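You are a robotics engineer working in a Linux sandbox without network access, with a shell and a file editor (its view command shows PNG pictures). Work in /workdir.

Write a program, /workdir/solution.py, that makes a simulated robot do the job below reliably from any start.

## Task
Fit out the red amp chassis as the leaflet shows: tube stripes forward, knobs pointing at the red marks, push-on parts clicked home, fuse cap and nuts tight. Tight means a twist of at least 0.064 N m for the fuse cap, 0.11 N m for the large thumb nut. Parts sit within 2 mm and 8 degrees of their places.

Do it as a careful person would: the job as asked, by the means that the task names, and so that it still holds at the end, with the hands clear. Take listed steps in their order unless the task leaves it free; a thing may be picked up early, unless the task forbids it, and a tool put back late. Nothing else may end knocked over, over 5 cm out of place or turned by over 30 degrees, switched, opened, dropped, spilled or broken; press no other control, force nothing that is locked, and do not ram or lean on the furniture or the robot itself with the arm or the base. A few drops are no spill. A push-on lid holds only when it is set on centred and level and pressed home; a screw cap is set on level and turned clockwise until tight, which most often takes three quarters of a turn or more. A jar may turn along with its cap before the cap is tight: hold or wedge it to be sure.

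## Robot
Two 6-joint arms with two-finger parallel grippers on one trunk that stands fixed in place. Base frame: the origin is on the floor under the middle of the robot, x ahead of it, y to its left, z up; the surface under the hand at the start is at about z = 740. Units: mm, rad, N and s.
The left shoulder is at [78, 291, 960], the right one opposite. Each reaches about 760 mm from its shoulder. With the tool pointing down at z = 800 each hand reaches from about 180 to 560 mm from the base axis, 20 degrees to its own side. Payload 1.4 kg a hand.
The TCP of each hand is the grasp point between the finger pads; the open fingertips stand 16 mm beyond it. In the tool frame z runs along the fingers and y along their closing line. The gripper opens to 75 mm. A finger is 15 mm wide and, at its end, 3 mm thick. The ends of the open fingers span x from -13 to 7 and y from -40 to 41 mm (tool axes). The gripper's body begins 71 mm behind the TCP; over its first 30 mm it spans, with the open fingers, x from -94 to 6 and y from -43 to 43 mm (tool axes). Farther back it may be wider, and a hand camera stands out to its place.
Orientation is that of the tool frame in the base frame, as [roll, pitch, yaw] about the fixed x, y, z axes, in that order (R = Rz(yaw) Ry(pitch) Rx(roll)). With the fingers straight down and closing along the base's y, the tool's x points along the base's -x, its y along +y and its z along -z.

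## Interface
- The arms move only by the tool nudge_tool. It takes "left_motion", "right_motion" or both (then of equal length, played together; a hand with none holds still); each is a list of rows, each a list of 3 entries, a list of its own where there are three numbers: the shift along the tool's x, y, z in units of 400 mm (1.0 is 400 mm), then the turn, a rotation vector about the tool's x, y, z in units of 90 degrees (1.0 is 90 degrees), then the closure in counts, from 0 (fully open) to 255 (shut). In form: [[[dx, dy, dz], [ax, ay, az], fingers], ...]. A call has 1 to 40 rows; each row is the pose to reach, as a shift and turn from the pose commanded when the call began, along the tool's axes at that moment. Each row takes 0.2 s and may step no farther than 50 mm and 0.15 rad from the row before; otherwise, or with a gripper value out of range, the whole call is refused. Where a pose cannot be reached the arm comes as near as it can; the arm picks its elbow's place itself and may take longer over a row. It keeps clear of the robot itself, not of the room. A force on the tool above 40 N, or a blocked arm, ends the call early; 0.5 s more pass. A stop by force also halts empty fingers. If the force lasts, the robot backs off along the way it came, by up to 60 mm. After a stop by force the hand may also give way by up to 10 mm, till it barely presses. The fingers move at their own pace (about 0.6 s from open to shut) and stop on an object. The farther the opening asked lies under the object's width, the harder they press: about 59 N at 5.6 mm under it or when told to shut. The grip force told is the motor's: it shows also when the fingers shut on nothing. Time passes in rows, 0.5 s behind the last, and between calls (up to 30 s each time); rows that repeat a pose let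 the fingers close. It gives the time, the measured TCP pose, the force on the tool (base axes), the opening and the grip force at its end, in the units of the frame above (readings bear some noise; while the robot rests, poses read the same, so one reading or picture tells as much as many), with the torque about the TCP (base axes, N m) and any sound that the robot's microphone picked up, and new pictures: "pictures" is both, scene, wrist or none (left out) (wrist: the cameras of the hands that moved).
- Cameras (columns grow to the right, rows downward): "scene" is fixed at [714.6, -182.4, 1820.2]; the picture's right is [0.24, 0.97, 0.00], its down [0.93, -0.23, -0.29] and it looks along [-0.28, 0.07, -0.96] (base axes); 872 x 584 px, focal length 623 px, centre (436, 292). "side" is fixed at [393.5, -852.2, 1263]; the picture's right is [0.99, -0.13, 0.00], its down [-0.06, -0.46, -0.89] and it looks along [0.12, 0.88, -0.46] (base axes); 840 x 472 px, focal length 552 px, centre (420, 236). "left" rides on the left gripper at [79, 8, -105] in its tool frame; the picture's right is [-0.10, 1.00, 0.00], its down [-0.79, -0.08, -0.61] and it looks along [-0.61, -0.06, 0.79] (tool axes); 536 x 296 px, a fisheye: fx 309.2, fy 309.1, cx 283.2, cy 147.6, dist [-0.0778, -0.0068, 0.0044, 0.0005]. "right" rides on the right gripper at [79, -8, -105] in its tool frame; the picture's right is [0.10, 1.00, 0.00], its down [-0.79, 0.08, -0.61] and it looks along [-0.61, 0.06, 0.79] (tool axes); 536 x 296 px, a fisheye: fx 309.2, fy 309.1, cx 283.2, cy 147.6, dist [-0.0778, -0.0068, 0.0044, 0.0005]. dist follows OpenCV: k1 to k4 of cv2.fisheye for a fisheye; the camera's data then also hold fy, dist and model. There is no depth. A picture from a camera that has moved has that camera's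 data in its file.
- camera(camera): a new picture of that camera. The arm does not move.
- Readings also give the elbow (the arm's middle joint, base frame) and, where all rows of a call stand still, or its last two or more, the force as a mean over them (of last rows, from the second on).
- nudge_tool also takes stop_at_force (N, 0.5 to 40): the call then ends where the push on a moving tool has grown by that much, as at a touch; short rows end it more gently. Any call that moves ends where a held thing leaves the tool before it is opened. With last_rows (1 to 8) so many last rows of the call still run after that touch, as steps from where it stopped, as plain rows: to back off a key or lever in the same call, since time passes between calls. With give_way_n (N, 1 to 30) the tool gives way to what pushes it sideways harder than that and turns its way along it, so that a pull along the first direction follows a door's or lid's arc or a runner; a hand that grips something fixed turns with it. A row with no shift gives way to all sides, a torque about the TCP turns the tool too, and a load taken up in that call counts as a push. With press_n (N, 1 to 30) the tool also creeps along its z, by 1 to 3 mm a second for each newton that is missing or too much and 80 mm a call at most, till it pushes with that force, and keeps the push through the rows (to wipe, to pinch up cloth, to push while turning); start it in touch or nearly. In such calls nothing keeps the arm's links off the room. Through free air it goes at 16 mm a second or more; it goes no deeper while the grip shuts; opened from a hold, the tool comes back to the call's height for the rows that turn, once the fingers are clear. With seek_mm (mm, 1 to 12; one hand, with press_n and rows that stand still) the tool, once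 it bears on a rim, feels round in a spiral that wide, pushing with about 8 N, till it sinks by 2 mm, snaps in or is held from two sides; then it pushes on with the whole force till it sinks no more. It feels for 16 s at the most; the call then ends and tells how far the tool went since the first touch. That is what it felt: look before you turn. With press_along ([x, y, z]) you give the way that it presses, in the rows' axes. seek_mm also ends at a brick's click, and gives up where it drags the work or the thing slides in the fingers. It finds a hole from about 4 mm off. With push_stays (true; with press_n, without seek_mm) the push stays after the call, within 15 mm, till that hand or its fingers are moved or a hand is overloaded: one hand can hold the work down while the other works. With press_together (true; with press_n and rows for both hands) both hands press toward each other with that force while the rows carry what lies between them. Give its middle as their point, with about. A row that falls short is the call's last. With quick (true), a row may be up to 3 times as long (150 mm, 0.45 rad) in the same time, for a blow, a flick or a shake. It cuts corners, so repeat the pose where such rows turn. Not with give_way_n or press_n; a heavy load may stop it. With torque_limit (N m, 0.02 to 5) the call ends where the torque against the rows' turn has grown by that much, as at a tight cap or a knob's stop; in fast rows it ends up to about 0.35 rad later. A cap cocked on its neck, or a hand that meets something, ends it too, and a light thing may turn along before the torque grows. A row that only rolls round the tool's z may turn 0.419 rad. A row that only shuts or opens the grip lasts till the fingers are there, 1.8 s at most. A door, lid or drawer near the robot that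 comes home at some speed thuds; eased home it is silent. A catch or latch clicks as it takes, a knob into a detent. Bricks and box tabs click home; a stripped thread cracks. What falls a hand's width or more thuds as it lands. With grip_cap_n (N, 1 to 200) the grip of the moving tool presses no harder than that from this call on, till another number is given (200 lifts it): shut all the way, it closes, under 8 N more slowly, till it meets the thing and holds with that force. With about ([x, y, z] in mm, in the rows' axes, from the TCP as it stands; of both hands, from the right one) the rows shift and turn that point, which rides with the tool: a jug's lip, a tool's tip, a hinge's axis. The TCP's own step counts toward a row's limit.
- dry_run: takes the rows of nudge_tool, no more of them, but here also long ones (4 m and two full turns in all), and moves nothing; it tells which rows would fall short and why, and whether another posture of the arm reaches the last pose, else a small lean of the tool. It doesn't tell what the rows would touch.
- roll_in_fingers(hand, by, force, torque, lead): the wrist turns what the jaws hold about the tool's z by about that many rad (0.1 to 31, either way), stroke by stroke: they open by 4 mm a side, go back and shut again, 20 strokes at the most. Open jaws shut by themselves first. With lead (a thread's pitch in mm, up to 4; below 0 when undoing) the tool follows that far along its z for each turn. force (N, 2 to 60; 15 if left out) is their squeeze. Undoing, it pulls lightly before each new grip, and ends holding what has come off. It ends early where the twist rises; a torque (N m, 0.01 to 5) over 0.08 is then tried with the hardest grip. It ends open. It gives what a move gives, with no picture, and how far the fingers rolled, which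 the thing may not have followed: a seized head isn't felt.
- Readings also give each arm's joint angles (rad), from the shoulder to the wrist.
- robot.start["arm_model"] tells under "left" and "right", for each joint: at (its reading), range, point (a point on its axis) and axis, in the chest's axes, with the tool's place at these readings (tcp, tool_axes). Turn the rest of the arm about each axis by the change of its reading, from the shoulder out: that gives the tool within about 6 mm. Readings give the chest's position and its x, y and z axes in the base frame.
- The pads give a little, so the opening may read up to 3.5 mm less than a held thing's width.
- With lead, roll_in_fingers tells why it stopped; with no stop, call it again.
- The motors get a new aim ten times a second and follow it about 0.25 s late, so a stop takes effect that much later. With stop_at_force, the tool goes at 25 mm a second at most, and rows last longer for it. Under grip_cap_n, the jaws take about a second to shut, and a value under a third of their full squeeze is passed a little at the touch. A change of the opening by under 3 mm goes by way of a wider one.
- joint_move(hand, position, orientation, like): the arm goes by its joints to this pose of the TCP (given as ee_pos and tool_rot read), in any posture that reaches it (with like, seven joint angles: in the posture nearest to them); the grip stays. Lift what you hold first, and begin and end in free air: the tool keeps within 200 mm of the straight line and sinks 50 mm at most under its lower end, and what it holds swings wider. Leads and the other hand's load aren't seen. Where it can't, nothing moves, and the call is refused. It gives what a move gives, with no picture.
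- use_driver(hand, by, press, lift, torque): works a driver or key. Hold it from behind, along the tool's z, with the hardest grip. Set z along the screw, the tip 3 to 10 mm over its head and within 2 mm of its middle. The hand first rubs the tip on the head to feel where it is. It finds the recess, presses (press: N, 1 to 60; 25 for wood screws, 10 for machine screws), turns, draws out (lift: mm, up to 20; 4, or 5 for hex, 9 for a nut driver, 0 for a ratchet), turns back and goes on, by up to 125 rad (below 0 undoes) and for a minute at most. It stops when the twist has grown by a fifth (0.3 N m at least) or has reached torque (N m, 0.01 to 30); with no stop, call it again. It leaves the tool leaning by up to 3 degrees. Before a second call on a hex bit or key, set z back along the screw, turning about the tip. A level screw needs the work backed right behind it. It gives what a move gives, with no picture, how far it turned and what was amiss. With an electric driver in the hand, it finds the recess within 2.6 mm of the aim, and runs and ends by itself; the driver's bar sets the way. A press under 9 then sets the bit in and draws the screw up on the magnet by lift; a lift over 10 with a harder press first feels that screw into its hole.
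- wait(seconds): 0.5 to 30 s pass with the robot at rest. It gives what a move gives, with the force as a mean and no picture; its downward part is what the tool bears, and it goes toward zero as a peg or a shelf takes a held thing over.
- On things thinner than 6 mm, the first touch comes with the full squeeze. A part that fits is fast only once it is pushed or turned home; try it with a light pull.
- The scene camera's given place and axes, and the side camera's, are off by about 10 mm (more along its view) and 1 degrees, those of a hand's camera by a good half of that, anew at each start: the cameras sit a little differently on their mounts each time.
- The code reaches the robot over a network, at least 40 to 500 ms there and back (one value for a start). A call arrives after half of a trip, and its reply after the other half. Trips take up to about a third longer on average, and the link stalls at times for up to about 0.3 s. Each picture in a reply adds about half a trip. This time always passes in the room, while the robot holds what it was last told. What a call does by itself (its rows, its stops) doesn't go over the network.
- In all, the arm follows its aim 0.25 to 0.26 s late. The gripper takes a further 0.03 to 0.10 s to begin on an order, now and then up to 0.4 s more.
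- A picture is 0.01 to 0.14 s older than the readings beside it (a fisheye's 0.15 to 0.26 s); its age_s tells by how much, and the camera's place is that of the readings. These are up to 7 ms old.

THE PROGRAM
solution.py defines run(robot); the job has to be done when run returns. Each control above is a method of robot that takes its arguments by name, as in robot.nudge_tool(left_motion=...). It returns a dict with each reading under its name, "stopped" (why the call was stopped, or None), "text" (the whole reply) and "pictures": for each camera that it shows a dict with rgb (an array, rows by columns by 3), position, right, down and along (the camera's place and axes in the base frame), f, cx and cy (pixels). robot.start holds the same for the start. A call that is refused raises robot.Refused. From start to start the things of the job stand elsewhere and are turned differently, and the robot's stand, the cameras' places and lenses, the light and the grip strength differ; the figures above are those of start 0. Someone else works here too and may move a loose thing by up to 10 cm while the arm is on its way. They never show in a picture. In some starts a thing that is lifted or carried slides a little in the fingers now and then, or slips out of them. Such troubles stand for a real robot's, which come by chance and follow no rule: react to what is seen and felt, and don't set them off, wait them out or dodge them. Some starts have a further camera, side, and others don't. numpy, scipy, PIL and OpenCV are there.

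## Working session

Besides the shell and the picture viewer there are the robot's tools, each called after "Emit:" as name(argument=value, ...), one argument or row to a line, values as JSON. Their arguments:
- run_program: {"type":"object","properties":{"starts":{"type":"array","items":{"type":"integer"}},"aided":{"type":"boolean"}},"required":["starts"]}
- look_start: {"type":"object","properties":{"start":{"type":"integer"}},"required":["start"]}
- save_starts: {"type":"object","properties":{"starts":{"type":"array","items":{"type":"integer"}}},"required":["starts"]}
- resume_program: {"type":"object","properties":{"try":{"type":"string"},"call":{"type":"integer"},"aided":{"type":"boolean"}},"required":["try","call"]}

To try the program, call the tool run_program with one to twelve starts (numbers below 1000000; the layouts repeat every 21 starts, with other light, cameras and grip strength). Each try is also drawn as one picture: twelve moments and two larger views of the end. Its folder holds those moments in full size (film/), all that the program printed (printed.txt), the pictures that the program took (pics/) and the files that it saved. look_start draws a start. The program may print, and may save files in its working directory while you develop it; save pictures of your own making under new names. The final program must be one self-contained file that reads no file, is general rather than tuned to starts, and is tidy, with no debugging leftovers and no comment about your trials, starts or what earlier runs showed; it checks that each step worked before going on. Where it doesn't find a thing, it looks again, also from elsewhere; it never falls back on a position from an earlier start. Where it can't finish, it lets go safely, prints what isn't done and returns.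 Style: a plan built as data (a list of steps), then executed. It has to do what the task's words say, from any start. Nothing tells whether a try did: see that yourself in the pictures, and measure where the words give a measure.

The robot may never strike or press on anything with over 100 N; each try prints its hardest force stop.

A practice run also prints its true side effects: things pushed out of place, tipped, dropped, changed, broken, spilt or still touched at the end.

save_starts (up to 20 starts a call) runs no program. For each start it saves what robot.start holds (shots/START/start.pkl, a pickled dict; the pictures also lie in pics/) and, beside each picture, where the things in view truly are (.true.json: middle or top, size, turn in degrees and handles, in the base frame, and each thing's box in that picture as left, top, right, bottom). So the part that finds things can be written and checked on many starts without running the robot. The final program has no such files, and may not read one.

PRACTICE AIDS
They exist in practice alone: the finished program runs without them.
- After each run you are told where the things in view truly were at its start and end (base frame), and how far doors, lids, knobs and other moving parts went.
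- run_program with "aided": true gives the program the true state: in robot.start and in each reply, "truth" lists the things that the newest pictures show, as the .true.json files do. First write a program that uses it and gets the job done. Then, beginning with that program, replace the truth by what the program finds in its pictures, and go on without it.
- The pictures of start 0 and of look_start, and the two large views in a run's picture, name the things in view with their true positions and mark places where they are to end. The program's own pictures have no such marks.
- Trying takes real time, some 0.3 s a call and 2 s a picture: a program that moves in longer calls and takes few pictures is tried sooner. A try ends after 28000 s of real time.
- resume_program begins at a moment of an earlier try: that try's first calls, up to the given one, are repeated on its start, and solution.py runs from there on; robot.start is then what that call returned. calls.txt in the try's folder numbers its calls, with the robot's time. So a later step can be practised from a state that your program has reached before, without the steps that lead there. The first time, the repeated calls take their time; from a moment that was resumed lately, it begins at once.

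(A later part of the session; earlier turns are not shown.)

Emit:
run_program(
  starts=[294,295,296,297,298,299,300,301,302,318,319,323],
  aided=true,
)

```text
start 294: the program ran to its end; ended at 2482 s after 1134 calls; force stops 0; side effects: none; picture: runs/028_start294/film.png
truly, at the start (base frame, mm): amp chassis middle [510.0, -5.0, 841.0], turned -90.0 degrees; ceramic fuse middle [485.0, -240.0, 765.0], turned -90.0 degrees; tube guard middle [343.0, -5.0, 766.0], turned -90.0 degrees; small preamp tube middle [540.0, 230.0, 780.0], turned -90.0 degrees; tube shield middle [374.0, 413.0, 773.0], turned -136.0 degrees; small preamp tube middle [557.0, 378.0, 768.0], turned 174.0 degrees; tube shield middle [321.0, 141.0, 782.0], turned -153.0 degrees; black power tube middle [640.0, -161.0, 755.0], turned 5.0 degrees; black power tube middle [642.0, -270.0, 783.0], turned -94.0 degrees; brown rectifier tube middle [496.0, -358.0, 766.0], turned 144.0 degrees; pointer knob middle [301.0, 226.0, 759.0], turned -169.0 degrees; pointer knob middle [372.0, 313.0, 759.0], turned 98.0 degrees; pointer knob middle [466.0, 348.0, 759.0], turned -97.0 degrees; green pilot jewel middle [328.0, -357.0, 758.0], turned 44.0 degrees; fuse cap middle [407.0, -220.0, 760.0], turned 52.0 degrees; large thumb nut middle [290.0, -221.0, 745.0], turned 106.0 degrees
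truly, at the end (base frame, mm): amp chassis middle [510.0, -5.0, 841.0], turned -90.0 degrees; ceramic fuse middle [442.0, -140.0, 821.0], turned 0.0 degrees; tube guard middle [500.0, -57.0, 920.0], turned -90.0 degrees; small preamp tube middle [500.0, 133.0, 838.0], turned -90.0 degrees; tube shield middle [500.0, 133.0, 839.0], turned -154.0 degrees; small preamp tube middle [500.0, 85.0, 838.0], turned -89.0 degrees; tube shield middle [500.0, 85.0, 839.0], turned -141.0 degrees; black power tube middle [500.0, -51.0, 849.0], turned -90.0 degrees; black power tube middle [500.0, 3.0, 849.0], turned -92.0 degrees; brown rectifier tube middle [500.0, -108.0, 859.0], turned -91.0 degrees; pointer knob middle [444.0, -15.0, 817.0], turned -92.0 degrees; pointer knob middle [444.0, 45.0, 817.0], turned -91.0 degrees; pointer knob middle [444.0, 105.0, 817.0], turned -90.0 degrees; green pilot jewel middle [442.0, -80.0, 817.0], turned 88.0 degrees; fuse cap middle [442.0, -140.0, 829.0], turned 43.0 degrees; large thumb nut middle [500.0, -157.0, 931.0], turned 95.0 degrees
first knob: it does not click home
first knob: it does not click home
not done []
cpu 86 s, 247 pictures, 1134 calls, 2482 s, 430 MB

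start 295: the program ran to its end; ended at 2233 s after 1018 calls; force stops 0; side effects: none; picture: runs/028_start295/film.png
truly, at the start (base frame, mm): amp chassis middle [410.0, -105.0, 841.0], turned -90.0 degrees; ceramic fuse middle [385.0, -340.0, 765.0], turned -90.0 degrees; tube guard middle [243.0, -105.0, 766.0], turned -90.0 degrees; small preamp tube middle [479.0, 157.0, 760.0], turned -162.0 degrees; tube shield middle [309.0, 289.0, 754.0], turned -1.0 degrees; small preamp tube middle [413.0, 267.0, 768.0], turned 160.0 degrees; tube shield middle [224.0, 79.0, 782.0], turned -114.0 degrees; black power tube middle [511.0, -342.0, 792.0], turned 165.0 degrees; black power tube middle [507.0, -423.0, 792.0], turned 55.0 degrees; brown rectifier tube middle [341.0, -447.0, 767.0], turned 68.0 degrees; pointer knob middle [283.0, 124.0, 759.0], turned 22.0 degrees; pointer knob middle [216.0, 146.0, 759.0], turned 154.0 degrees; pointer knob middle [239.0, 274.0, 750.0], turned -113.0 degrees; green pilot jewel middle [402.0, -492.0, 749.0], turned 44.0 degrees; fuse cap middle [290.0, -323.0, 760.0], turned 138.0 degrees; large thumb nut middle [237.0, -328.0, 754.0], turned 157.0 degrees
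truly, at the end (base frame, mm): amp chassis middle [410.0, -105.0, 841.0], turned -90.0 degrees; ceramic fuse middle [342.0, -240.0, 821.0], turned 15.0 degrees; tube guard middle [400.0, -155.0, 920.0], turned -90.0 degrees; tube shield middle [400.0, 33.0, 839.0], turned 165.0 degrees; tube shield middle [400.0, -15.0, 839.0], turned 13.0 degrees; black power tube middle [400.0, -97.0, 849.0], turned -92.0 degrees; black power tube middle [400.0, -151.0, 849.0], turned -90.0 degrees; brown rectifier tube middle [400.0, -208.0, 859.0], turned -91.0 degrees; pointer knob middle [344.0, -115.0, 817.0], turned -91.0 degrees; pointer knob middle [344.0, -55.0, 817.0], turned -90.0 degrees; pointer knob middle [344.0, 5.0, 817.0], turned -90.0 degrees; green pilot jewel middle [342.0, -180.0, 817.0], turned 72.0 degrees; fuse cap middle [342.0, -240.0, 829.0], turned 166.0 degrees; large thumb nut middle [400.0, -55.0, 931.0], turned -40.0 degrees; large thumb nut middle [400.0, -257.0, 931.0], turned 76.0 degrees; trackball ball middle [505.0, -520.0, 771.0], turned 90.0 degrees
second power tube: it does not sit as the leaflet shows
not done []
cpu 92 s, 188 pictures, 1018 calls, 2233 s, 426 MB

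start 296: the program ran to its end; ended at 2498 s after 1103 calls; force stops 0; side effects: none; picture: runs/028_start296/film.png
truly, at the start (base frame, mm): amp chassis middle [510.0, -55.0, 841.0], turned -90.0 degrees; ceramic fuse middle [485.0, -290.0, 765.0], turned -90.0 degrees; tube guard middle [343.0, -55.0, 766.0], turned -90.0 degrees; small preamp tube middle [504.0, 217.0, 777.0], turned -36.0 degrees; tube shield middle [338.0, 101.0, 782.0], turned 112.0 degrees; small preamp tube middle [546.0, 281.0, 777.0], turned 99.0 degrees; tube shield middle [408.0, 323.0, 773.0], turned -15.0 degrees; black power tube middle [488.0, -321.0, 764.0], turned -91.0 degrees; black power tube middle [604.0, -355.0, 792.0], turned 70.0 degrees; brown rectifier tube middle [431.0, -403.0, 766.0], turned 180.0 degrees; pointer knob middle [377.0, 179.0, 759.0], turned -115.0 degrees; pointer knob middle [287.0, 190.0, 753.0], turned 173.0 degrees; pointer knob middle [418.0, 267.0, 759.0], turned -90.0 degrees; green pilot jewel middle [607.0, -272.0, 758.0], turned -124.0 degrees; fuse cap middle [410.0, -290.0, 760.0], turned -90.0 degrees; large thumb nut middle [331.0, -218.0, 754.0], turned -65.0 degrees
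truly, at the end (base frame, mm): amp chassis middle [510.0, -55.0, 841.0], turned -90.0 degrees; ceramic fuse middle [443.0, -190.0, 821.0], turned 20.0 degrees; tube guard middle [500.0, -107.0, 920.0], turned -90.0 degrees; small preamp tube middle [500.0, 35.0, 838.0], turned -89.0 degrees; tube shield middle [500.0, 83.0, 839.0], turned 121.0 degrees; small preamp tube middle [500.0, 83.0, 838.0], turned -93.0 degrees; tube shield middle [500.0, 35.0, 839.0], turned -23.0 degrees; black power tube middle [500.0, -101.0, 849.0], turned -94.0 degrees; black power tube middle [500.0, -47.0, 849.0], turned -90.0 degrees; brown rectifier tube middle [500.0, -158.0, 859.0], turned -91.0 degrees; pointer knob middle [444.0, -65.0, 817.0], turned -88.0 degrees; pointer knob middle [444.0, 55.0, 817.0], turned -88.0 degrees; pointer knob middle [444.0, -5.0, 817.0], turned -89.0 degrees; green pilot jewel middle [442.0, -130.0, 817.0], turned 119.0 degrees; fuse cap middle [442.0, -190.0, 829.0], turned -99.0 degrees; large thumb nut middle [500.0, -207.0, 931.0], turned 21.0 degrees
first power tube: it is no longer where it was
guard: it does not go down into its place
not done []
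cpu 101 s, 217 pictures, 1103 calls, 2498 s, 428 MB

start 297: the program ran to its end; ended at 2286 s after 1013 calls; force stops 0; side effects: none; picture: runs/028_start297/film.png
truly, at the start (base frame, mm): amp chassis middle [408.0, 27.0, 841.0], turned -91.0 degrees; ceramic fuse middle [385.0, -240.0, 765.0], turned -90.0 degrees; tube guard middle [243.0, -5.0, 766.0], turned -90.0 degrees; small preamp tube middle [435.0, 254.0, 766.0], turned -172.0 degrees; tube shield middle [518.0, 228.0, 782.0], turned -88.0 degrees; small preamp tube middle [421.0, 342.0, 777.0], turned 77.0 degrees; tube shield middle [338.0, 329.0, 782.0], turned -106.0 degrees; black power tube middle [535.0, -219.0, 783.0], turned 130.0 degrees; black power tube middle [446.0, -391.0, 759.0], turned -56.0 degrees; brown rectifier tube middle [411.0, -389.0, 761.0], turned 0.0 degrees; pointer knob middle [251.0, 171.0, 759.0], turned -89.0 degrees; pointer knob middle [314.0, 254.0, 759.0], turned -153.0 degrees; pointer knob middle [246.0, 290.0, 759.0], turned 108.0 degrees; green pilot jewel middle [570.0, -329.0, 748.0], turned 54.0 degrees; fuse cap middle [349.0, -204.0, 760.0], turned -106.0 degrees; large thumb nut middle [247.0, -150.0, 754.0], turned 128.0 degrees
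truly, at the end (base frame, mm): amp chassis middle [408.0, 27.0, 841.0], turned -91.0 degrees; ceramic fuse middle [337.0, -107.0, 821.0], turned -105.0 degrees; tube guard middle [397.0, -24.0, 920.0], turned -91.0 degrees; small preamp tube middle [400.0, 165.0, 838.0], turned -90.0 degrees; tube shield middle [399.0, 117.0, 839.0], turned -90.0 degrees; small preamp tube middle [399.0, 117.0, 838.0], turned -93.0 degrees; tube shield middle [400.0, 165.0, 839.0], turned -130.0 degrees; black power tube middle [398.0, 35.0, 849.0], turned -92.0 degrees; black power tube middle [397.0, -19.0, 849.0], turned -87.0 degrees; brown rectifier tube middle [396.0, -76.0, 859.0], turned -92.0 degrees; pointer knob middle [344.0, 138.0, 817.0], turned -92.0 degrees; pointer knob middle [343.0, 78.0, 817.0], turned -91.0 degrees; pointer knob middle [342.0, 18.0, 817.0], turned -91.0 degrees; green pilot jewel middle [339.0, -47.0, 817.0], turned -17.0 degrees; fuse cap middle [338.0, -107.0, 829.0], turned -110.0 degrees; large thumb nut middle [395.0, -125.0, 931.0], turned 106.0 degrees
second power tube: it does not sit as the leaflet shows
not done []
cpu 91 s, 194 pictures, 1013 calls, 2286 s, 426 MB

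start 298: the program ran to its end; ended at 2389 s after 1015 calls; force stops 0; side effects: none; picture: runs/028_start298/film.png
truly, at the start (base frame, mm): amp chassis middle [410.0, 45.0, 841.0], turned -90.0 degrees; ceramic fuse middle [385.0, -190.0, 765.0], turned -90.0 degrees; tube guard middle [243.0, 45.0, 766.0], turned -90.0 degrees; small preamp tube middle [446.0, 308.0, 777.0], turned -178.0 degrees; tube shield middle [447.0, 448.0, 773.0], turned 92.0 degrees; small preamp tube middle [456.0, 389.0, 777.0], turned -156.0 degrees; tube shield middle [317.0, 446.0, 773.0], turned -153.0 degrees; black power tube middle [460.0, -190.0, 794.0], turned -90.0 degrees; black power tube middle [460.0, -265.0, 794.0], turned -90.0 degrees; brown rectifier tube middle [396.0, -310.0, 766.0], turned 125.0 degrees; pointer knob middle [217.0, 275.0, 759.0], turned -125.0 degrees; pointer knob middle [320.0, 335.0, 759.0], turned -126.0 degrees; pointer knob middle [236.0, 352.0, 759.0], turned 127.0 degrees; green pilot jewel middle [548.0, -157.0, 749.0], turned -13.0 degrees; fuse cap middle [331.0, -246.0, 760.0], turned -84.0 degrees; large thumb nut middle [210.0, -101.0, 754.0], turned 149.0 degrees
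truly, at the end (base frame, mm): amp chassis middle [410.0, 45.0, 841.0], turned -90.0 degrees; tube guard middle [400.0, -6.0, 920.0], turned -90.0 degrees; small preamp tube middle [400.0, 183.0, 838.0], turned -90.0 degrees; tube shield middle [400.0, 183.0, 839.0], turned -142.0 degrees; small preamp tube middle [400.0, 135.0, 838.0], turned -89.0 degrees; tube shield middle [400.0, 135.0, 839.0], turned -164.0 degrees; black power tube middle [400.0, 53.0, 849.0], turned -90.0 degrees; black power tube middle [400.0, -1.0, 849.0], turned -92.0 degrees; brown rectifier tube middle [400.0, -58.0, 859.0], turned -90.0 degrees; pointer knob middle [344.0, 155.0, 817.0], turned -90.0 degrees; pointer knob middle [344.0, 35.0, 817.0], turned -90.0 degrees; pointer knob middle [344.0, 95.0, 817.0], turned -89.0 degrees; green pilot jewel middle [342.0, -30.0, 817.0], turned 6.0 degrees; fuse cap middle [342.0, -90.0, 829.0], turned -65.0 degrees; large thumb nut middle [400.0, 95.0, 931.0], turned -6.0 degrees; large thumb nut middle [400.0, -107.0, 931.0], turned 128.0 degrees
second knob: something has popped loose
not done []
cpu 128 s, 194 pictures, 1015 calls, 2388 s, 429 MB

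start 299: the program ran to its end; ended at 2381 s after 986 calls; force stops 0; side effects: none; picture: runs/028_start299/film.png
truly, at the start (base frame, mm): amp chassis middle [410.0, 45.0, 841.0], turned -90.0 degrees; ceramic fuse middle [385.0, -190.0, 765.0], turned -89.0 degrees; tube guard middle [243.0, 45.0, 766.0], turned -90.0 degrees; small preamp tube middle [401.0, 267.0, 777.0], turned -61.0 degrees; tube shield middle [493.0, 358.0, 782.0], turned 138.0 degrees; small preamp tube middle [417.0, 327.0, 777.0], turned -124.0 degrees; tube shield middle [587.0, 358.0, 773.0], turned -59.0 degrees; black power tube middle [580.0, -181.0, 755.0], turned 90.0 degrees; black power tube middle [388.0, -224.0, 764.0], turned -130.0 degrees; brown rectifier tube middle [350.0, -345.0, 758.0], turned 117.0 degrees; pointer knob middle [263.0, 251.0, 759.0], turned -124.0 degrees; pointer knob middle [282.0, 300.0, 759.0], turned -90.0 degrees; pointer knob middle [305.0, 497.0, 750.0], turned -31.0 degrees; green pilot jewel middle [281.0, -111.0, 758.0], turned 177.0 degrees; fuse cap middle [312.0, -152.0, 760.0], turned -19.0 degrees; large thumb nut middle [238.0, -104.0, 754.0], turned -174.0 degrees
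truly, at the end (base frame, mm): amp chassis middle [410.0, 45.0, 841.0], turned -90.0 degrees; ceramic fuse middle [342.0, -90.0, 821.0], turned 5.0 degrees; tube guard middle [399.0, -5.0, 920.0], turned -90.0 degrees; small preamp tube middle [400.0, 135.0, 838.0], turned -91.0 degrees; tube shield middle [400.0, 135.0, 839.0], turned 148.0 degrees; small preamp tube middle [400.0, 183.0, 838.0], turned -86.0 degrees; tube shield middle [400.0, 183.0, 839.0], turned -58.0 degrees; black power tube middle [400.0, 53.0, 849.0], turned -90.0 degrees; black power tube middle [400.0, -1.0, 849.0], turned -90.0 degrees; brown rectifier tube middle [400.0, -58.0, 859.0], turned -90.0 degrees; pointer knob middle [344.0, 95.0, 817.0], turned -90.0 degrees; pointer knob middle [344.0, 35.0, 817.0], turned -91.0 degrees; pointer knob middle [344.0, 155.0, 817.0], turned -90.0 degrees; green pilot jewel middle [342.0, -30.0, 817.0], turned 126.0 degrees; fuse cap middle [342.0, -90.0, 829.0], turned -52.0 degrees; large thumb nut middle [400.0, -107.0, 931.0], turned 167.0 degrees
second shield: a part that was fitted has come loose
not done []
cpu 95 s, 189 pictures, 986 calls, 2380 s, 427 MB

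start 300: the program ran to its end; ended at 2210 s after 916 calls; force stops 0; side effects: none; picture: runs/028_start300/film.png
truly, at the start (base frame, mm): amp chassis middle [460.0, -55.0, 841.0], turned -90.0 degrees; ceramic fuse middle [435.0, -290.0, 765.0], turned -90.0 degrees; tube guard middle [293.0, -55.0, 766.0], turned -90.0 degrees; small preamp tube middle [485.0, 218.0, 777.0], turned 10.0 degrees; tube shield middle [540.0, 213.0, 782.0], turned -27.0 degrees; small preamp tube middle [485.0, 347.0, 768.0], turned 113.0 degrees; tube shield middle [431.0, 349.0, 773.0], turned 16.0 degrees; black power tube middle [544.0, -282.0, 792.0], turned -25.0 degrees; black power tube middle [562.0, -338.0, 792.0], turned -6.0 degrees; brown rectifier tube middle [415.0, -404.0, 767.0], turned -102.0 degrees; pointer knob middle [350.0, 168.0, 759.0], turned -111.0 degrees; pointer knob middle [295.0, 208.0, 759.0], turned 154.0 degrees; pointer knob middle [317.0, 350.0, 750.0], turned 31.0 degrees; green pilot jewel middle [287.0, -350.0, 758.0], turned -54.0 degrees; fuse cap middle [391.0, -263.0, 760.0], turned -117.0 degrees; large thumb nut middle [265.0, -244.0, 754.0], turned 37.0 degrees
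truly, at the end (base frame, mm): amp chassis middle [460.0, -55.0, 841.0], turned -90.0 degrees; tube guard middle [450.0, -106.0, 920.0], turned -90.0 degrees; small preamp tube middle [450.0, 35.0, 838.0], turned -91.0 degrees; tube shield middle [450.0, 35.0, 839.0], turned 155.0 degrees; small preamp tube middle [450.0, 83.0, 838.0], turned -88.0 degrees; tube shield middle [450.0, 83.0, 839.0], turned -170.0 degrees; black power tube middle [450.0, -101.0, 849.0], turned -94.0 degrees; black power tube middle [450.0, -47.0, 849.0], turned -86.0 degrees; brown rectifier tube middle [450.0, -158.0, 859.0], turned -91.0 degrees; pointer knob middle [394.0, -65.0, 817.0], turned -91.0 degrees; pointer knob middle [394.0, -5.0, 817.0], turned -90.0 degrees; pointer knob middle [394.0, 55.0, 817.0], turned -90.0 degrees; green pilot jewel middle [392.0, -130.0, 817.0], turned -52.0 degrees; fuse cap middle [392.0, -190.0, 829.0], turned -128.0 degrees; large thumb nut middle [450.0, -5.0, 931.0], turned 92.0 degrees; large thumb nut middle [450.0, -207.0, 931.0], turned 92.0 degrees
second shield: the hand is held off its place
first thumb nut: stopped in row 8 (right hand): the held thing left the tool; the commanded pose is now the measured one
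not done []
cpu 102 s, 181 pictures, 916 calls, 2209 s, 437 MB

start 301: the program ran to its end; ended at 2360 s after 1077 calls; force stops 0; side effects: none; picture: runs/028_start301/film.png
truly, at the start (base frame, mm): amp chassis middle [510.0, 95.0, 841.0], turned -90.0 degrees; ceramic fuse middle [485.0, -140.0, 765.0], turned -90.0 degrees; tube guard middle [343.0, 95.0, 766.0], turned -90.0 degrees; small preamp tube middle [516.0, 333.0, 777.0], turned 180.0 degrees; tube shield middle [654.0, 292.0, 754.0], turned -119.0 degrees; small preamp tube middle [536.0, 452.0, 777.0], turned 98.0 degrees; tube shield middle [433.0, 496.0, 773.0], turned -151.0 degrees; black power tube middle [597.0, -164.0, 792.0], turned 83.0 degrees; black power tube middle [642.0, -241.0, 783.0], turned -2.0 degrees; brown rectifier tube middle [457.0, -323.0, 758.0], turned 49.0 degrees; pointer knob middle [278.0, 300.0, 750.0], turned -175.0 degrees; pointer knob middle [362.0, 324.0, 759.0], turned -156.0 degrees; pointer knob middle [275.0, 369.0, 751.0], turned -100.0 degrees; green pilot jewel middle [411.0, -297.0, 749.0], turned 3.0 degrees; fuse cap middle [450.0, -129.0, 760.0], turned -109.0 degrees; large thumb nut middle [356.0, -88.0, 754.0], turned -61.0 degrees
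truly, at the end (base frame, mm): amp chassis middle [510.0, 95.0, 841.0], turned -90.0 degrees; tube guard middle [500.0, 44.0, 920.0], turned -90.0 degrees; small preamp tube middle [500.0, 233.0, 838.0], turned -89.0 degrees; tube shield middle [500.0, 233.0, 839.0], turned 26.0 degrees; small preamp tube middle [500.0, 185.0, 838.0], turned -91.0 degrees; tube shield middle [500.0, 185.0, 839.0], turned -148.0 degrees; black power tube middle [500.0, 49.0, 849.0], turned -89.0 degrees; black power tube middle [500.0, 103.0, 849.0], turned -90.0 degrees; brown rectifier tube middle [500.0, -8.0, 859.0], turned -90.0 degrees; pointer knob middle [444.0, 145.0, 817.0], turned -91.0 degrees; pointer knob middle [444.0, 85.0, 817.0], turned -90.0 degrees; pointer knob middle [444.0, 205.0, 817.0], turned -92.0 degrees; green pilot jewel middle [442.0, 20.0, 817.0], turned 47.0 degrees; fuse cap middle [442.0, -40.0, 829.0], turned -73.0 degrees; large thumb nut middle [500.0, -57.0, 931.0], turned -110.0 degrees; large thumb nut middle [500.0, 145.0, 931.0], turned -158.0 degrees
second power tube: the hand is held off its place
not done []
cpu 107 s, 207 pictures, 1077 calls, 2360 s, 427 MB

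start 302: the program ran to its end; ended at 3575 s after 1582 calls; force stops 0; side effects: none; picture: runs/028_start302/film.png
truly, at the start (base frame, mm): amp chassis middle [560.0, -5.0, 841.0], turned -90.0 degrees; tube guard middle [393.0, -5.0, 766.0], turned -90.0 degrees; small preamp tube middle [621.0, 235.0, 777.0], turned -111.0 degrees; tube shield middle [560.0, 227.0, 782.0], turned -90.0 degrees; small preamp tube middle [587.0, 341.0, 777.0], turned -43.0 degrees; tube shield middle [468.0, 331.0, 782.0], turned -70.0 degrees; black power tube middle [610.0, -240.0, 794.0], turned -90.0 degrees; black power tube middle [661.0, -344.0, 792.0], turned -161.0 degrees; brown rectifier tube middle [565.0, -366.0, 766.0], turned 160.0 degrees; pointer knob middle [366.0, 215.0, 759.0], turned -47.0 degrees; pointer knob middle [509.0, 262.0, 759.0], turned 68.0 degrees; pointer knob middle [420.0, 373.0, 751.0], turned 156.0 degrees; fuse cap middle [425.0, -276.0, 760.0], turned 61.0 degrees; large thumb nut middle [360.0, -169.0, 754.0], turned -159.0 degrees; large thumb nut middle [386.0, -281.0, 754.0], turned 66.0 degrees; tube board middle [510.0, -5.0, 752.0], turned -90.0 degrees
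truly, at the end (base frame, mm): amp chassis middle [560.0, -5.0, 841.0], turned -90.0 degrees; tube guard middle [550.0, -56.0, 920.0], turned -90.0 degrees; small preamp tube middle [550.0, 133.0, 838.0], turned -89.0 degrees; tube shield middle [550.0, 85.0, 839.0], turned -71.0 degrees; small preamp tube middle [550.0, 85.0, 838.0], turned -88.0 degrees; tube shield middle [550.0, 133.0, 839.0], turned -48.0 degrees; black power tube middle [550.0, -51.0, 849.0], turned -90.0 degrees; black power tube middle [550.0, 3.0, 849.0], turned -94.0 degrees; brown rectifier tube middle [550.0, -108.0, 859.0], turned -91.0 degrees; pointer knob middle [494.0, 45.0, 817.0], turned -91.0 degrees; pointer knob middle [494.0, -15.0, 817.0], turned -90.0 degrees; pointer knob middle [494.0, 105.0, 817.0], turned -88.0 degrees; fuse cap middle [492.0, -140.0, 829.0], turned 48.0 degrees; large thumb nut middle [550.0, 45.0, 931.0], turned -81.0 degrees; large thumb nut middle [550.0, -157.0, 931.0], turned -171.0 degrees
pilot jewel: it did not come up in the fingers
pilot jewel: no way to take the jewel
pilot jewel: no way to take the jewel
pilot jewel: no way to take the jewel
pilot jewel: no way to take the jewel
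pilot jewel: no way to take the jewel
pilot jewel: no way to take the jewel
pilot jewel: no way to take the jewel
pilot jewel: no way to take the jewel
pilot jewel: no way to take the jewel
pilot jewel: no way to take the jewel
pilot jewel: no way to take the jewel
pilot jewel: it is no longer where it was
pilot jewel: no way to take the jewel
pilot jewel: no way to take the jewel
pilot jewel: no way to take the jewel
pilot jewel: it is no longer where it was
FAILED pilot jewel Lost('the pilot jewel does not go on')
not done [11]
cpu 413 s, 486 pictures, 1582 calls, 3575 s, 428 MB

start 318: the program ran to its end; ended at 3263 s after 1480 calls; force stops 0; side effects: none; picture: runs/028_start318/film.png
truly, at the start (base frame, mm): amp chassis middle [408.0, 27.0, 841.0], turned -91.0 degrees; ceramic fuse middle [385.0, -240.0, 765.0], turned -90.0 degrees; tube guard middle [243.0, -5.0, 766.0], turned -90.0 degrees; small preamp tube middle [435.0, 254.0, 766.0], turned -172.0 degrees; tube shield middle [518.0, 228.0, 782.0], turned -88.0 degrees; small preamp tube middle [421.0, 342.0, 777.0], turned 77.0 degrees; tube shield middle [338.0, 329.0, 782.0], turned -106.0 degrees; black power tube middle [535.0, -219.0, 783.0], turned 130.0 degrees; black power tube middle [446.0, -391.0, 759.0], turned -56.0 degrees; brown rectifier tube middle [411.0, -389.0, 761.0], turned 0.0 degrees; pointer knob middle [251.0, 171.0, 759.0], turned -89.0 degrees; pointer knob middle [314.0, 254.0, 759.0], turned -153.0 degrees; pointer knob middle [246.0, 290.0, 759.0], turned 108.0 degrees; green pilot jewel middle [570.0, -329.0, 748.0], turned 54.0 degrees; fuse cap middle [349.0, -204.0, 760.0], turned -106.0 degrees; large thumb nut middle [247.0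, -150.0, 754.0], turned 128.0 degrees
truly, at the end (base frame, mm): amp chassis middle [408.0, 27.0, 841.0], turned -91.0 degrees; ceramic fuse middle [338.0, -107.0, 821.0], turned -71.0 degrees; tube guard middle [398.0, -23.0, 920.0], turned -91.0 degrees; small preamp tube middle [400.0, 165.0, 838.0], turned -91.0 degrees; tube shield middle [400.0, 165.0, 839.0], turned -101.0 degrees; small preamp tube middle [400.0, 117.0, 838.0], turned -94.0 degrees; tube shield middle [400.0, 117.0, 839.0], turned -107.0 degrees; black power tube middle [398.0, 35.0, 849.0], turned -89.0 degrees; black power tube middle [397.0, -19.0, 849.0], turned -93.0 degrees; brown rectifier tube middle [396.0, -76.0, 859.0], turned -90.0 degrees; pointer knob middle [344.0, 138.0, 817.0], turned -91.0 degrees; pointer knob middle [343.0, 78.0, 817.0], turned -93.0 degrees; pointer knob middle [342.0, 18.0, 817.0], turned -90.0 degrees; green pilot jewel middle [339.0, -47.0, 817.0], turned -13.0 degrees; fuse cap middle [338.0, -107.0, 829.0], turned -119.0 degrees; large thumb nut middle [395.0, -125.0, 931.0], turned 119.0 degrees
rectifier: it did not come up in the fingers
second thumb nut: stopped in row 3 (right hand): the held thing left the tool; the commanded pose is now the measured one
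second thumb nut: it slides past its thread
second thumb nut: it slides past its thread
second thumb nut: it slides past its thread
second thumb nut: it slides past its thread
second thumb nut: it slides past its thread
second thumb nut: it slides past its thread
second thumb nut: the thread does not take
second thumb nut: the thread does not take
not done []
cpu 135 s, 259 pictures, 1480 calls, 3263 s, 426 MB

start 319: the program ran to its end; ended at 2411 s after 1106 calls; force stops 0; side effects: none; picture: runs/028_start319/film.png
truly, at the start (base frame, mm): amp chassis middle [410.0, 45.0, 841.0], turned -90.0 degrees; ceramic fuse middle [385.0, -190.0, 765.0], turned -90.0 degrees; tube guard middle [243.0, 45.0, 766.0], turned -90.0 degrees; small preamp tube middle [446.0, 308.0, 777.0], turned -178.0 degrees; tube shield middle [447.0, 448.0, 773.0], turned 92.0 degrees; small preamp tube middle [456.0, 389.0, 777.0], turned -156.0 degrees; tube shield middle [317.0, 446.0, 773.0], turned -153.0 degrees; black power tube middle [460.0, -190.0, 794.0], turned -90.0 degrees; black power tube middle [460.0, -265.0, 794.0], turned -90.0 degrees; brown rectifier tube middle [396.0, -310.0, 766.0], turned 125.0 degrees; pointer knob middle [217.0, 275.0, 759.0], turned -125.0 degrees; pointer knob middle [320.0, 335.0, 759.0], turned -126.0 degrees; pointer knob middle [236.0, 352.0, 759.0], turned 127.0 degrees; green pilot jewel middle [548.0, -157.0, 749.0], turned -13.0 degrees; fuse cap middle [331.0, -246.0, 760.0], turned -84.0 degrees; large thumb nut middle [210.0, -101.0, 754.0], turned 149.0 degrees
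truly, at the end (base frame, mm): amp chassis middle [410.0, 45.0, 841.0], turned -90.0 degrees; tube guard middle [400.0, -5.0, 920.0], turned -90.0 degrees; small preamp tube middle [400.0, 135.0, 838.0], turned -88.0 degrees; tube shield middle [400.0, 183.0, 839.0], turned -139.0 degrees; small preamp tube middle [400.0, 183.0, 838.0], turned -91.0 degrees; tube shield middle [400.0, 135.0, 839.0], turned -147.0 degrees; black power tube middle [400.0, -1.0, 849.0], turned -93.0 degrees; black power tube middle [400.0, 53.0, 849.0], turned -90.0 degrees; brown rectifier tube middle [400.0, -58.0, 859.0], turned -89.0 degrees; pointer knob middle [344.0, 155.0, 817.0], turned -91.0 degrees; pointer knob middle [344.0, 35.0, 817.0], turned -90.0 degrees; pointer knob middle [344.0, 95.0, 817.0], turned -92.0 degrees; green pilot jewel middle [342.0, -30.0, 817.0], turned -168.0 degrees; fuse cap middle [342.0, -90.0, 829.0], turned -38.0 degrees; large thumb nut middle [400.0, 95.0, 931.0], turned -40.0 degrees; large thumb nut middle [400.0, -107.0, 931.0], turned 134.0 degrees
pilot jewel: it is no longer where it was
not done []
cpu 132 s, 223 pictures, 1106 calls, 2411 s, 431 MB

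start 323: the program ran to its end; ended at 2247 s after 995 calls; force stops 0; side effects: none; picture: runs/028_start323/film.png
truly, at the start (base frame, mm): amp chassis middle [560.0, -5.0, 841.0], turned -90.0 degrees; ceramic fuse middle [535.0, -240.0, 765.0], turned -90.0 degrees; tube guard middle [393.0, -5.0, 766.0], turned -90.0 degrees; small preamp tube middle [621.0, 235.0, 777.0], turned -111.0 degrees; tube shield middle [560.0, 227.0, 782.0], turned -90.0 degrees; small preamp tube middle [587.0, 341.0, 777.0], turned -43.0 degrees; tube shield middle [468.0, 331.0, 782.0], turned -70.0 degrees; black power tube middle [610.0, -240.0, 794.0], turned -90.0 degrees; black power tube middle [661.0, -344.0, 792.0], turned -161.0 degrees; brown rectifier tube middle [565.0, -367.0, 766.0], turned 160.0 degrees; pointer knob middle [366.0, 215.0, 759.0], turned -47.0 degrees; pointer knob middle [509.0, 262.0, 759.0], turned 68.0 degrees; pointer knob middle [420.0, 372.0, 751.0], turned 156.0 degrees; green pilot jewel middle [686.0, -171.0, 749.0], turned 133.0 degrees; fuse cap middle [425.0, -276.0, 760.0], turned 61.0 degrees; large thumb nut middle [360.0, -169.0, 754.0], turned -159.0 degrees
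truly, at the end (base frame, mm): amp chassis middle [559.0, -5.0, 841.0], turned -90.0 degrees; ceramic fuse middle [492.0, -140.0, 821.0], turned 89.0 degrees; tube guard middle [550.0, -56.0, 920.0], turned -90.0 degrees; small preamp tube middle [550.0, 133.0, 838.0], turned -91.0 degrees; tube shield middle [550.0, 85.0, 839.0], turned -77.0 degrees; small preamp tube middle [550.0, 85.0, 838.0], turned -86.0 degrees; tube shield middle [550.0, 133.0, 839.0], turned -64.0 degrees; black power tube middle [549.0, -51.0, 849.0], turned -89.0 degrees; black power tube middle [549.0, 3.0, 849.0], turned -86.0 degrees; brown rectifier tube middle [549.0, -108.0, 859.0], turned -90.0 degrees; pointer knob middle [494.0, 45.0, 817.0], turned -93.0 degrees; pointer knob middle [494.0, -15.0, 817.0], turned -91.0 degrees; pointer knob middle [494.0, 105.0, 817.0], turned -90.0 degrees; green pilot jewel middle [491.0, -80.0, 817.0], turned -97.0 degrees; fuse cap middle [491.0, -140.0, 829.0], turned 48.0 degrees; large thumb nut middle [550.0, 45.0, 931.0], turned -83.0 degrees
pilot jewel: it did not come up in the fingers
not done []
cpu 94 s, 179 pictures, 995 calls, 2246 s, 428 MB
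```

```bash
cd /workdir; for d in runs/028_*; do echo -n "$d "; grep -o "heard:[^']*" $d/moves.txt | grep -o "snap\|pop\|click\|thud\|crack" | sort | uniq -c | tr '\n' ' '; echo; done; awk '/==== step 11/,/==== step 12/' runs/028_start302/trace.txt | grep -v "  pic\|near \|slid" | cut -c1-220 | head -70
```

```text
runs/028_start294      11 snap 
runs/028_start295       1 pop      12 snap 
runs/028_start296      11 snap 
runs/028_start297       1 pop      12 snap 
runs/028_start298       2 pop      13 snap 
runs/028_start299       1 pop      12 snap 
runs/028_start300       1 pop      12 snap 
runs/028_start301      11 snap 
runs/028_start302      10 snap 
runs/028_start318      11 snap 
runs/028_start319      11 snap 
runs/028_start323      11 snap 
 524 1002s ==== step 11 pilot jewel
 529 1010s     refined find jewel[ 127.8 -165.5  749.7] t0 y24 | true-est [-1.8 -0.5 -0.7] t0 y-137
 529 1010s inspected jewel[ 124.8 -163.7  749.5] t0 y9 -> jewel[ 127.8 -165.5  749.7] t0 y24 | true-est [-1.8 -0.5 -0.7] t0 y-137 score 18
 529 1010s plan pick right cost 39.4 final False width 20 FETCH grasp at [-7.1 -1.2 21.7] pick pitch 36
 532 1018s    settled pick 0.3deg [-0.4 -1.9  0.3]
 533 1018s     refined fit jewel[ 126.6 -166.3  749.1] t0 y24 | true-est [-0.6  0.3 -0.1] t0 y-137
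 537 1027s    settled pick 1.9deg [-6.8  0.3 -6.7]
 538 1028s    shut 45 N open 0.0
 540 1032s ## pilot jewel: it did not come up in the fingers
 547 1041s     refined find jewel[ 117.4 -141.5  749.1] t46 y-91 | true-est [ 4.6  8.5 -0.1] t90 y78
 547 1041s inspected jewel[ 126.6 -166.3  749.1] t0 y24 -> jewel[ 117.4 -141.5  749.1] t46 y-91 | true-est [ 4.6  8.5 -0.1] t90 y78 score 14
 547 1041s ## pilot jewel: no way to take the jewel
 551 1046s     refined find jewel[ 119.6 -143.9  749.2] t135 y11 | true-est [ 2.4 10.9 -0.2] t90 y78
 551 1046s inspected jewel[ 117.4 -141.5  749.1] t46 y-91 -> jewel[ 119.6 -143.9  749.2] t135 y11 | true-est [ 2.4 10.9 -0.2] t90 y78 score 14
 551 1046s ## pilot jewel: no way to take the jewel
 555 1050s     refined find jewel[ 123.8 -140.8  749.4] t0 y15 | true-est [-1.8  7.8 -0.4] t90 y78
 555 1050s inspected jewel[ 119.6 -143.9  749.2] t135 y11 -> jewel[ 123.8 -140.8  749.4] t0 y15 | true-est [-1.8  7.8 -0.4] t90 y78 score 14
 555 1050s ## pilot jewel: no way to take the jewel
 559 1054s     refined find jewel[ 119.7 -142.2  748.9] t137 y7 | true-est [2.3 9.2 0.1] t90 y78
 559 1054s inspected jewel[ 123.8 -140.8  749.4] t0 y15 -> jewel[ 119.7 -142.2  748.9] t137 y7 | true-est [2.3 9.2 0.1] t90 y78 score 14
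 559 1054s ## pilot jewel: no way to take the jewel
 563 1057s     refined find jewel[ 118.5 -143.1  749.2] t137 y14 | true-est [ 3.5 10.1 -0.2] t90 y78
 563 1057s inspected jewel[ 119.7 -142.2  748.9] t137 y7 -> jewel[ 118.5 -143.1  749.2] t137 y14 | true-est [ 3.5 10.1 -0.2] t90 y78 score 14
 563 1057s ## pilot jewel: no way to take the jewel
 568 1061s     refined find jewel[ 121.5 -141.6  748.8] t137 y16 | true-est [0.5 8.6 0.2] t90 y78
 568 1061s inspected jewel[ 118.5 -143.1  749.2] t137 y14 -> jewel[ 121.5 -141.6  748.8] t137 y16 | true-est [0.5 8.6 0.2] t90 y78 score 14
 577 1076s sorted; missing [] guard[-166.     0.5  766.5] t0 y0 432; dish[  95.8 -415.   770.2] t0 y95 148; fuse cap[-134.4 -270.8  760.5] t0 y1 77; thumb nut[-173.3 -275.5  754.5] t0 y-26 75; thumb nut[-198.8 -163.5  75
 581 1091s     refined find jewel[ 120.2 -140.1  748.4] t90 y52 | true-est [1.8 7.1 0.6] t90 y78
 581 1091s inspected jewel[ 115.8 -143.5  749.5] t0 y18 -> jewel[ 120.2 -140.1  748.4] t90 y52 | true-est [1.8 7.1 0.6] t90 y78 score 7
 587 1105s inspected jewel[ -18.  -174.   758.2] t165 y-70 -> None
 587 1105s ## pilot jewel: no way to take the jewel
 591 1111s     refined find jewel[ 117.7 -143.6  749.2] t137 y15 | true-est [ 4.3 10.6 -0.2] t90 y78
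 591 1111s inspected jewel[ 121.5 -141.6  748.8] t137 y16 -> jewel[ 117.7 -143.6  749.2] t137 y15 | true-est [ 4.3 10.6 -0.2] t90 y78 score 14
 598 1124s sorted; missing [] guard[-166.     0.5  766.5] t0 y0 432; dish[  95.8 -415.   770.2] t0 y95 148; fuse cap[-134.4 -270.8  760.5] t0 y1 77; thumb nut[-173.3 -275.5  754.5] t0 y-26 75; thumb nut[-198.8 -163.5  75
 602 1137s     refined find jewel[ 119.2 -143.8  749.2] t138 y19 | true-est [ 2.8 10.8 -0.2] t90 y78
 602 1137s inspected jewel[ 115.1 -142.4  749.5] t0 y-31 -> jewel[ 119.2 -143.8  749.2] t138 y19 | true-est [ 2.8 10.8 -0.2] t90 y78 score 9
 608 1147s inspected jewel[  59.2 -175.7  758.3] t129 y35 -> None
 648 1216s sorted; missing [] guard[-166.7    0.5  766.5] t0 y0 432; dish[  97.  -416.8  770.2] t0 y180 148; fuse cap[-135.2 -270.3  760.5] t0 y14 77; thumb nut[-173.3 -275.5  754.5] t0 y-24 75; thumb nut[-199.  -163.1  
 652 1243s     refined find jewel[ 117.7 -142.2  749. ] t137 y14 | true-est [ 4.3  9.2 -0. ] t90 y78
 652 1243s inspected jewel[ 117.3 -140.2  749.3] t103 y-18 -> jewel[ 117.7 -142.2  749. ] t137 y14 | true-est [ 4.3  9.2 -0. ] t90 y78 score 10
 659 1265s     refined find jewel[-160.8  109.8  758.5] t130 y-14 | true-est [ 282.8 -242.8   -9.5] t90 y78
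 659 1265s inspected jewel[-156.6  106.4  757.7] t95 y-67 -> jewel[-160.8  109.8  758.5] t130 y-14 | true-est [ 282.8 -242.8   -9.5] t90 y78 score 2
 665 1280s     refined find jewel[-171.6  105.5  757.8] t163 y-55 | true-est [ 293.6 -238.5   -8.8] t90 y78
 665 1280s inspected jewel[-175.4  106.4  758.1] t162 y-152 -> jewel[-171.6  105.5  757.8] t163 y-55 | true-est [ 293.6 -238.5   -8.8] t90 y78 score 2
 672 1299s inspected jewel[-160.2 -113.   758.1] t139 y5 -> None
 678 1311s     refined find jewel[-190.9  -39.7  758.1] t126 y63
 678 1311s inspected jewel[-188.6  -34.1  758.3] t127 y58 -> jewel[-190.9  -39.7  758.1] t126 y63 score 2
 694 1352s sorted; missing ['jewel'] dish[  97.  -416.8  770.2] t0 y180 148; fuse cap[-135.2 -270.3  760.5] t0 y14 77; thumb nut[-173.3 -275.5  754.5] t0 y-24 75; thumb nut[-199.  -163.1  754.5] t0 y-20 53; guard[-165.9 
 700 1369s     refined find jewel[ 15.8  51.2 814.4] t54 y165
 700 1369s inspected jewel[ 56.8  39.5 814.5] t90 y86 -> jewel[ 15.8  51.2 814.4] t54 y165 score 2
 707 1392s inspected jewel[  92.8 -160.6  815.2] t156 y41 -> None
 707 1392s ## pilot jewel: no way to take the jewel
 711 1396s     refined find jewel[ 118.7 -141.7  749.3] t136 y64 | true-est [ 3.3  8.7 -0.3] t90 y78
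 711 1396s inspected jewel[ 117.7 -143.6  749.2] t137 y15 -> jewel[ 118.7 -141.7  749.3] t136 y64 | true-est [ 3.3  8.7 -0.3] t90 y78 score 14
 717 1406s sorted; missing [] dish[  97.  -416.8  770.2] t0 y180 148; fuse cap[-135.2 -270.3  760.5] t0 y14 77; thumb nut[-173.3 -275.5  754.5] t0 y-24 75; thumb nut[-199.  -163.1  754.5] t0 y-20 53; guard[-165.9    1.5 
 721 1421s     refined find jewel[ 123.2 -129.9  749. ] t105 y-97 | true-est [-1.2 -3.1 -0. ] t90 y78
 721 1421s inspected jewel[ 122.4 -132.8  749.2] t104 y-109 -> jewel[ 123.2 -129.9  749. ] t105 y-97 | true-est [-1.2 -3.1 -0. ] t90 y78 score 11
 721 1421s ## pilot jewel: no way to take the jewel
 725 1423s     refined find jewel[ 122.5 -130.4  749. ] t105 y-97 | true-est [-0.5 -2.6 -0. ] t90 y78
 725 1423s inspected jewel[ 123.2 -129.9  749. ] t105 y-97 -> jewel[ 122.5 -130.4  749. ] t105 y-97 | true-est [-0.5 -2.6 -0. ] t90 y78 score 12
 725 1423s ## pilot jewel: no way to take the jewel
 731 1427s     refined find jewel[ 118.  -144.   749.5] t118 y54 | true-est [ 4.  11.  -0.5] t90 y78
 731 1427s inspected jewel[ 122.5 -130.4  749. ] t105 y-97 -> jewel[ 118.  -144.   749.5] t118 y54 | true-est [ 4.  11.  -0.5] t90 y78 score 12
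 738 1438s sorted; missing [] dish[  97.  -416.8  770.2] t0 y180 148; fuse cap[-135.2 -270.3  760.5] t0 y14 77; thumb nut[-173.3 -275.5  754.5] t0 y-24 75; thumb nut[-199.  -163.1  754.5] t0 y-20 53; guard[-165.9    1.5 
 742 1451s     refined find jewel[ 120.5 -143.2  748.5] t137 y69 | true-est [ 1.5 10.2  0.5] t90 y78
 742 1451s inspected jewel[ 116.9 -144.1  750.1] t19 y95 -> jewel[ 120.5 -143.2  748.5] t137 y69 | true-est [ 1.5 10.2  0.5] t90 y78 score 10
 748 1461s inspected jewel[   4.8 -174.   758.2] t133 y87 -> None
 788 1531s sorted; missing [] guard[-166.     0.3  766.5] t0 y0 271; dish[  95.8 -416.1  770.2] t0 y88 148; thumb nut[-174.5 -275.5  754.5] t0 y-44 77; fuse cap[-135.2 -270.4  760.5] t0 y-40 77; thumb nut[-199.  -163.1  
 794 1572s     refined find jewel[-153.6  109.3  758.3] t159 y-110
 794 1572s inspected jewel[-154.3  106.1  758.1] t160 y-138 -> jewel[-153.6  109.3  758.3] t159 y-110 score 3
```

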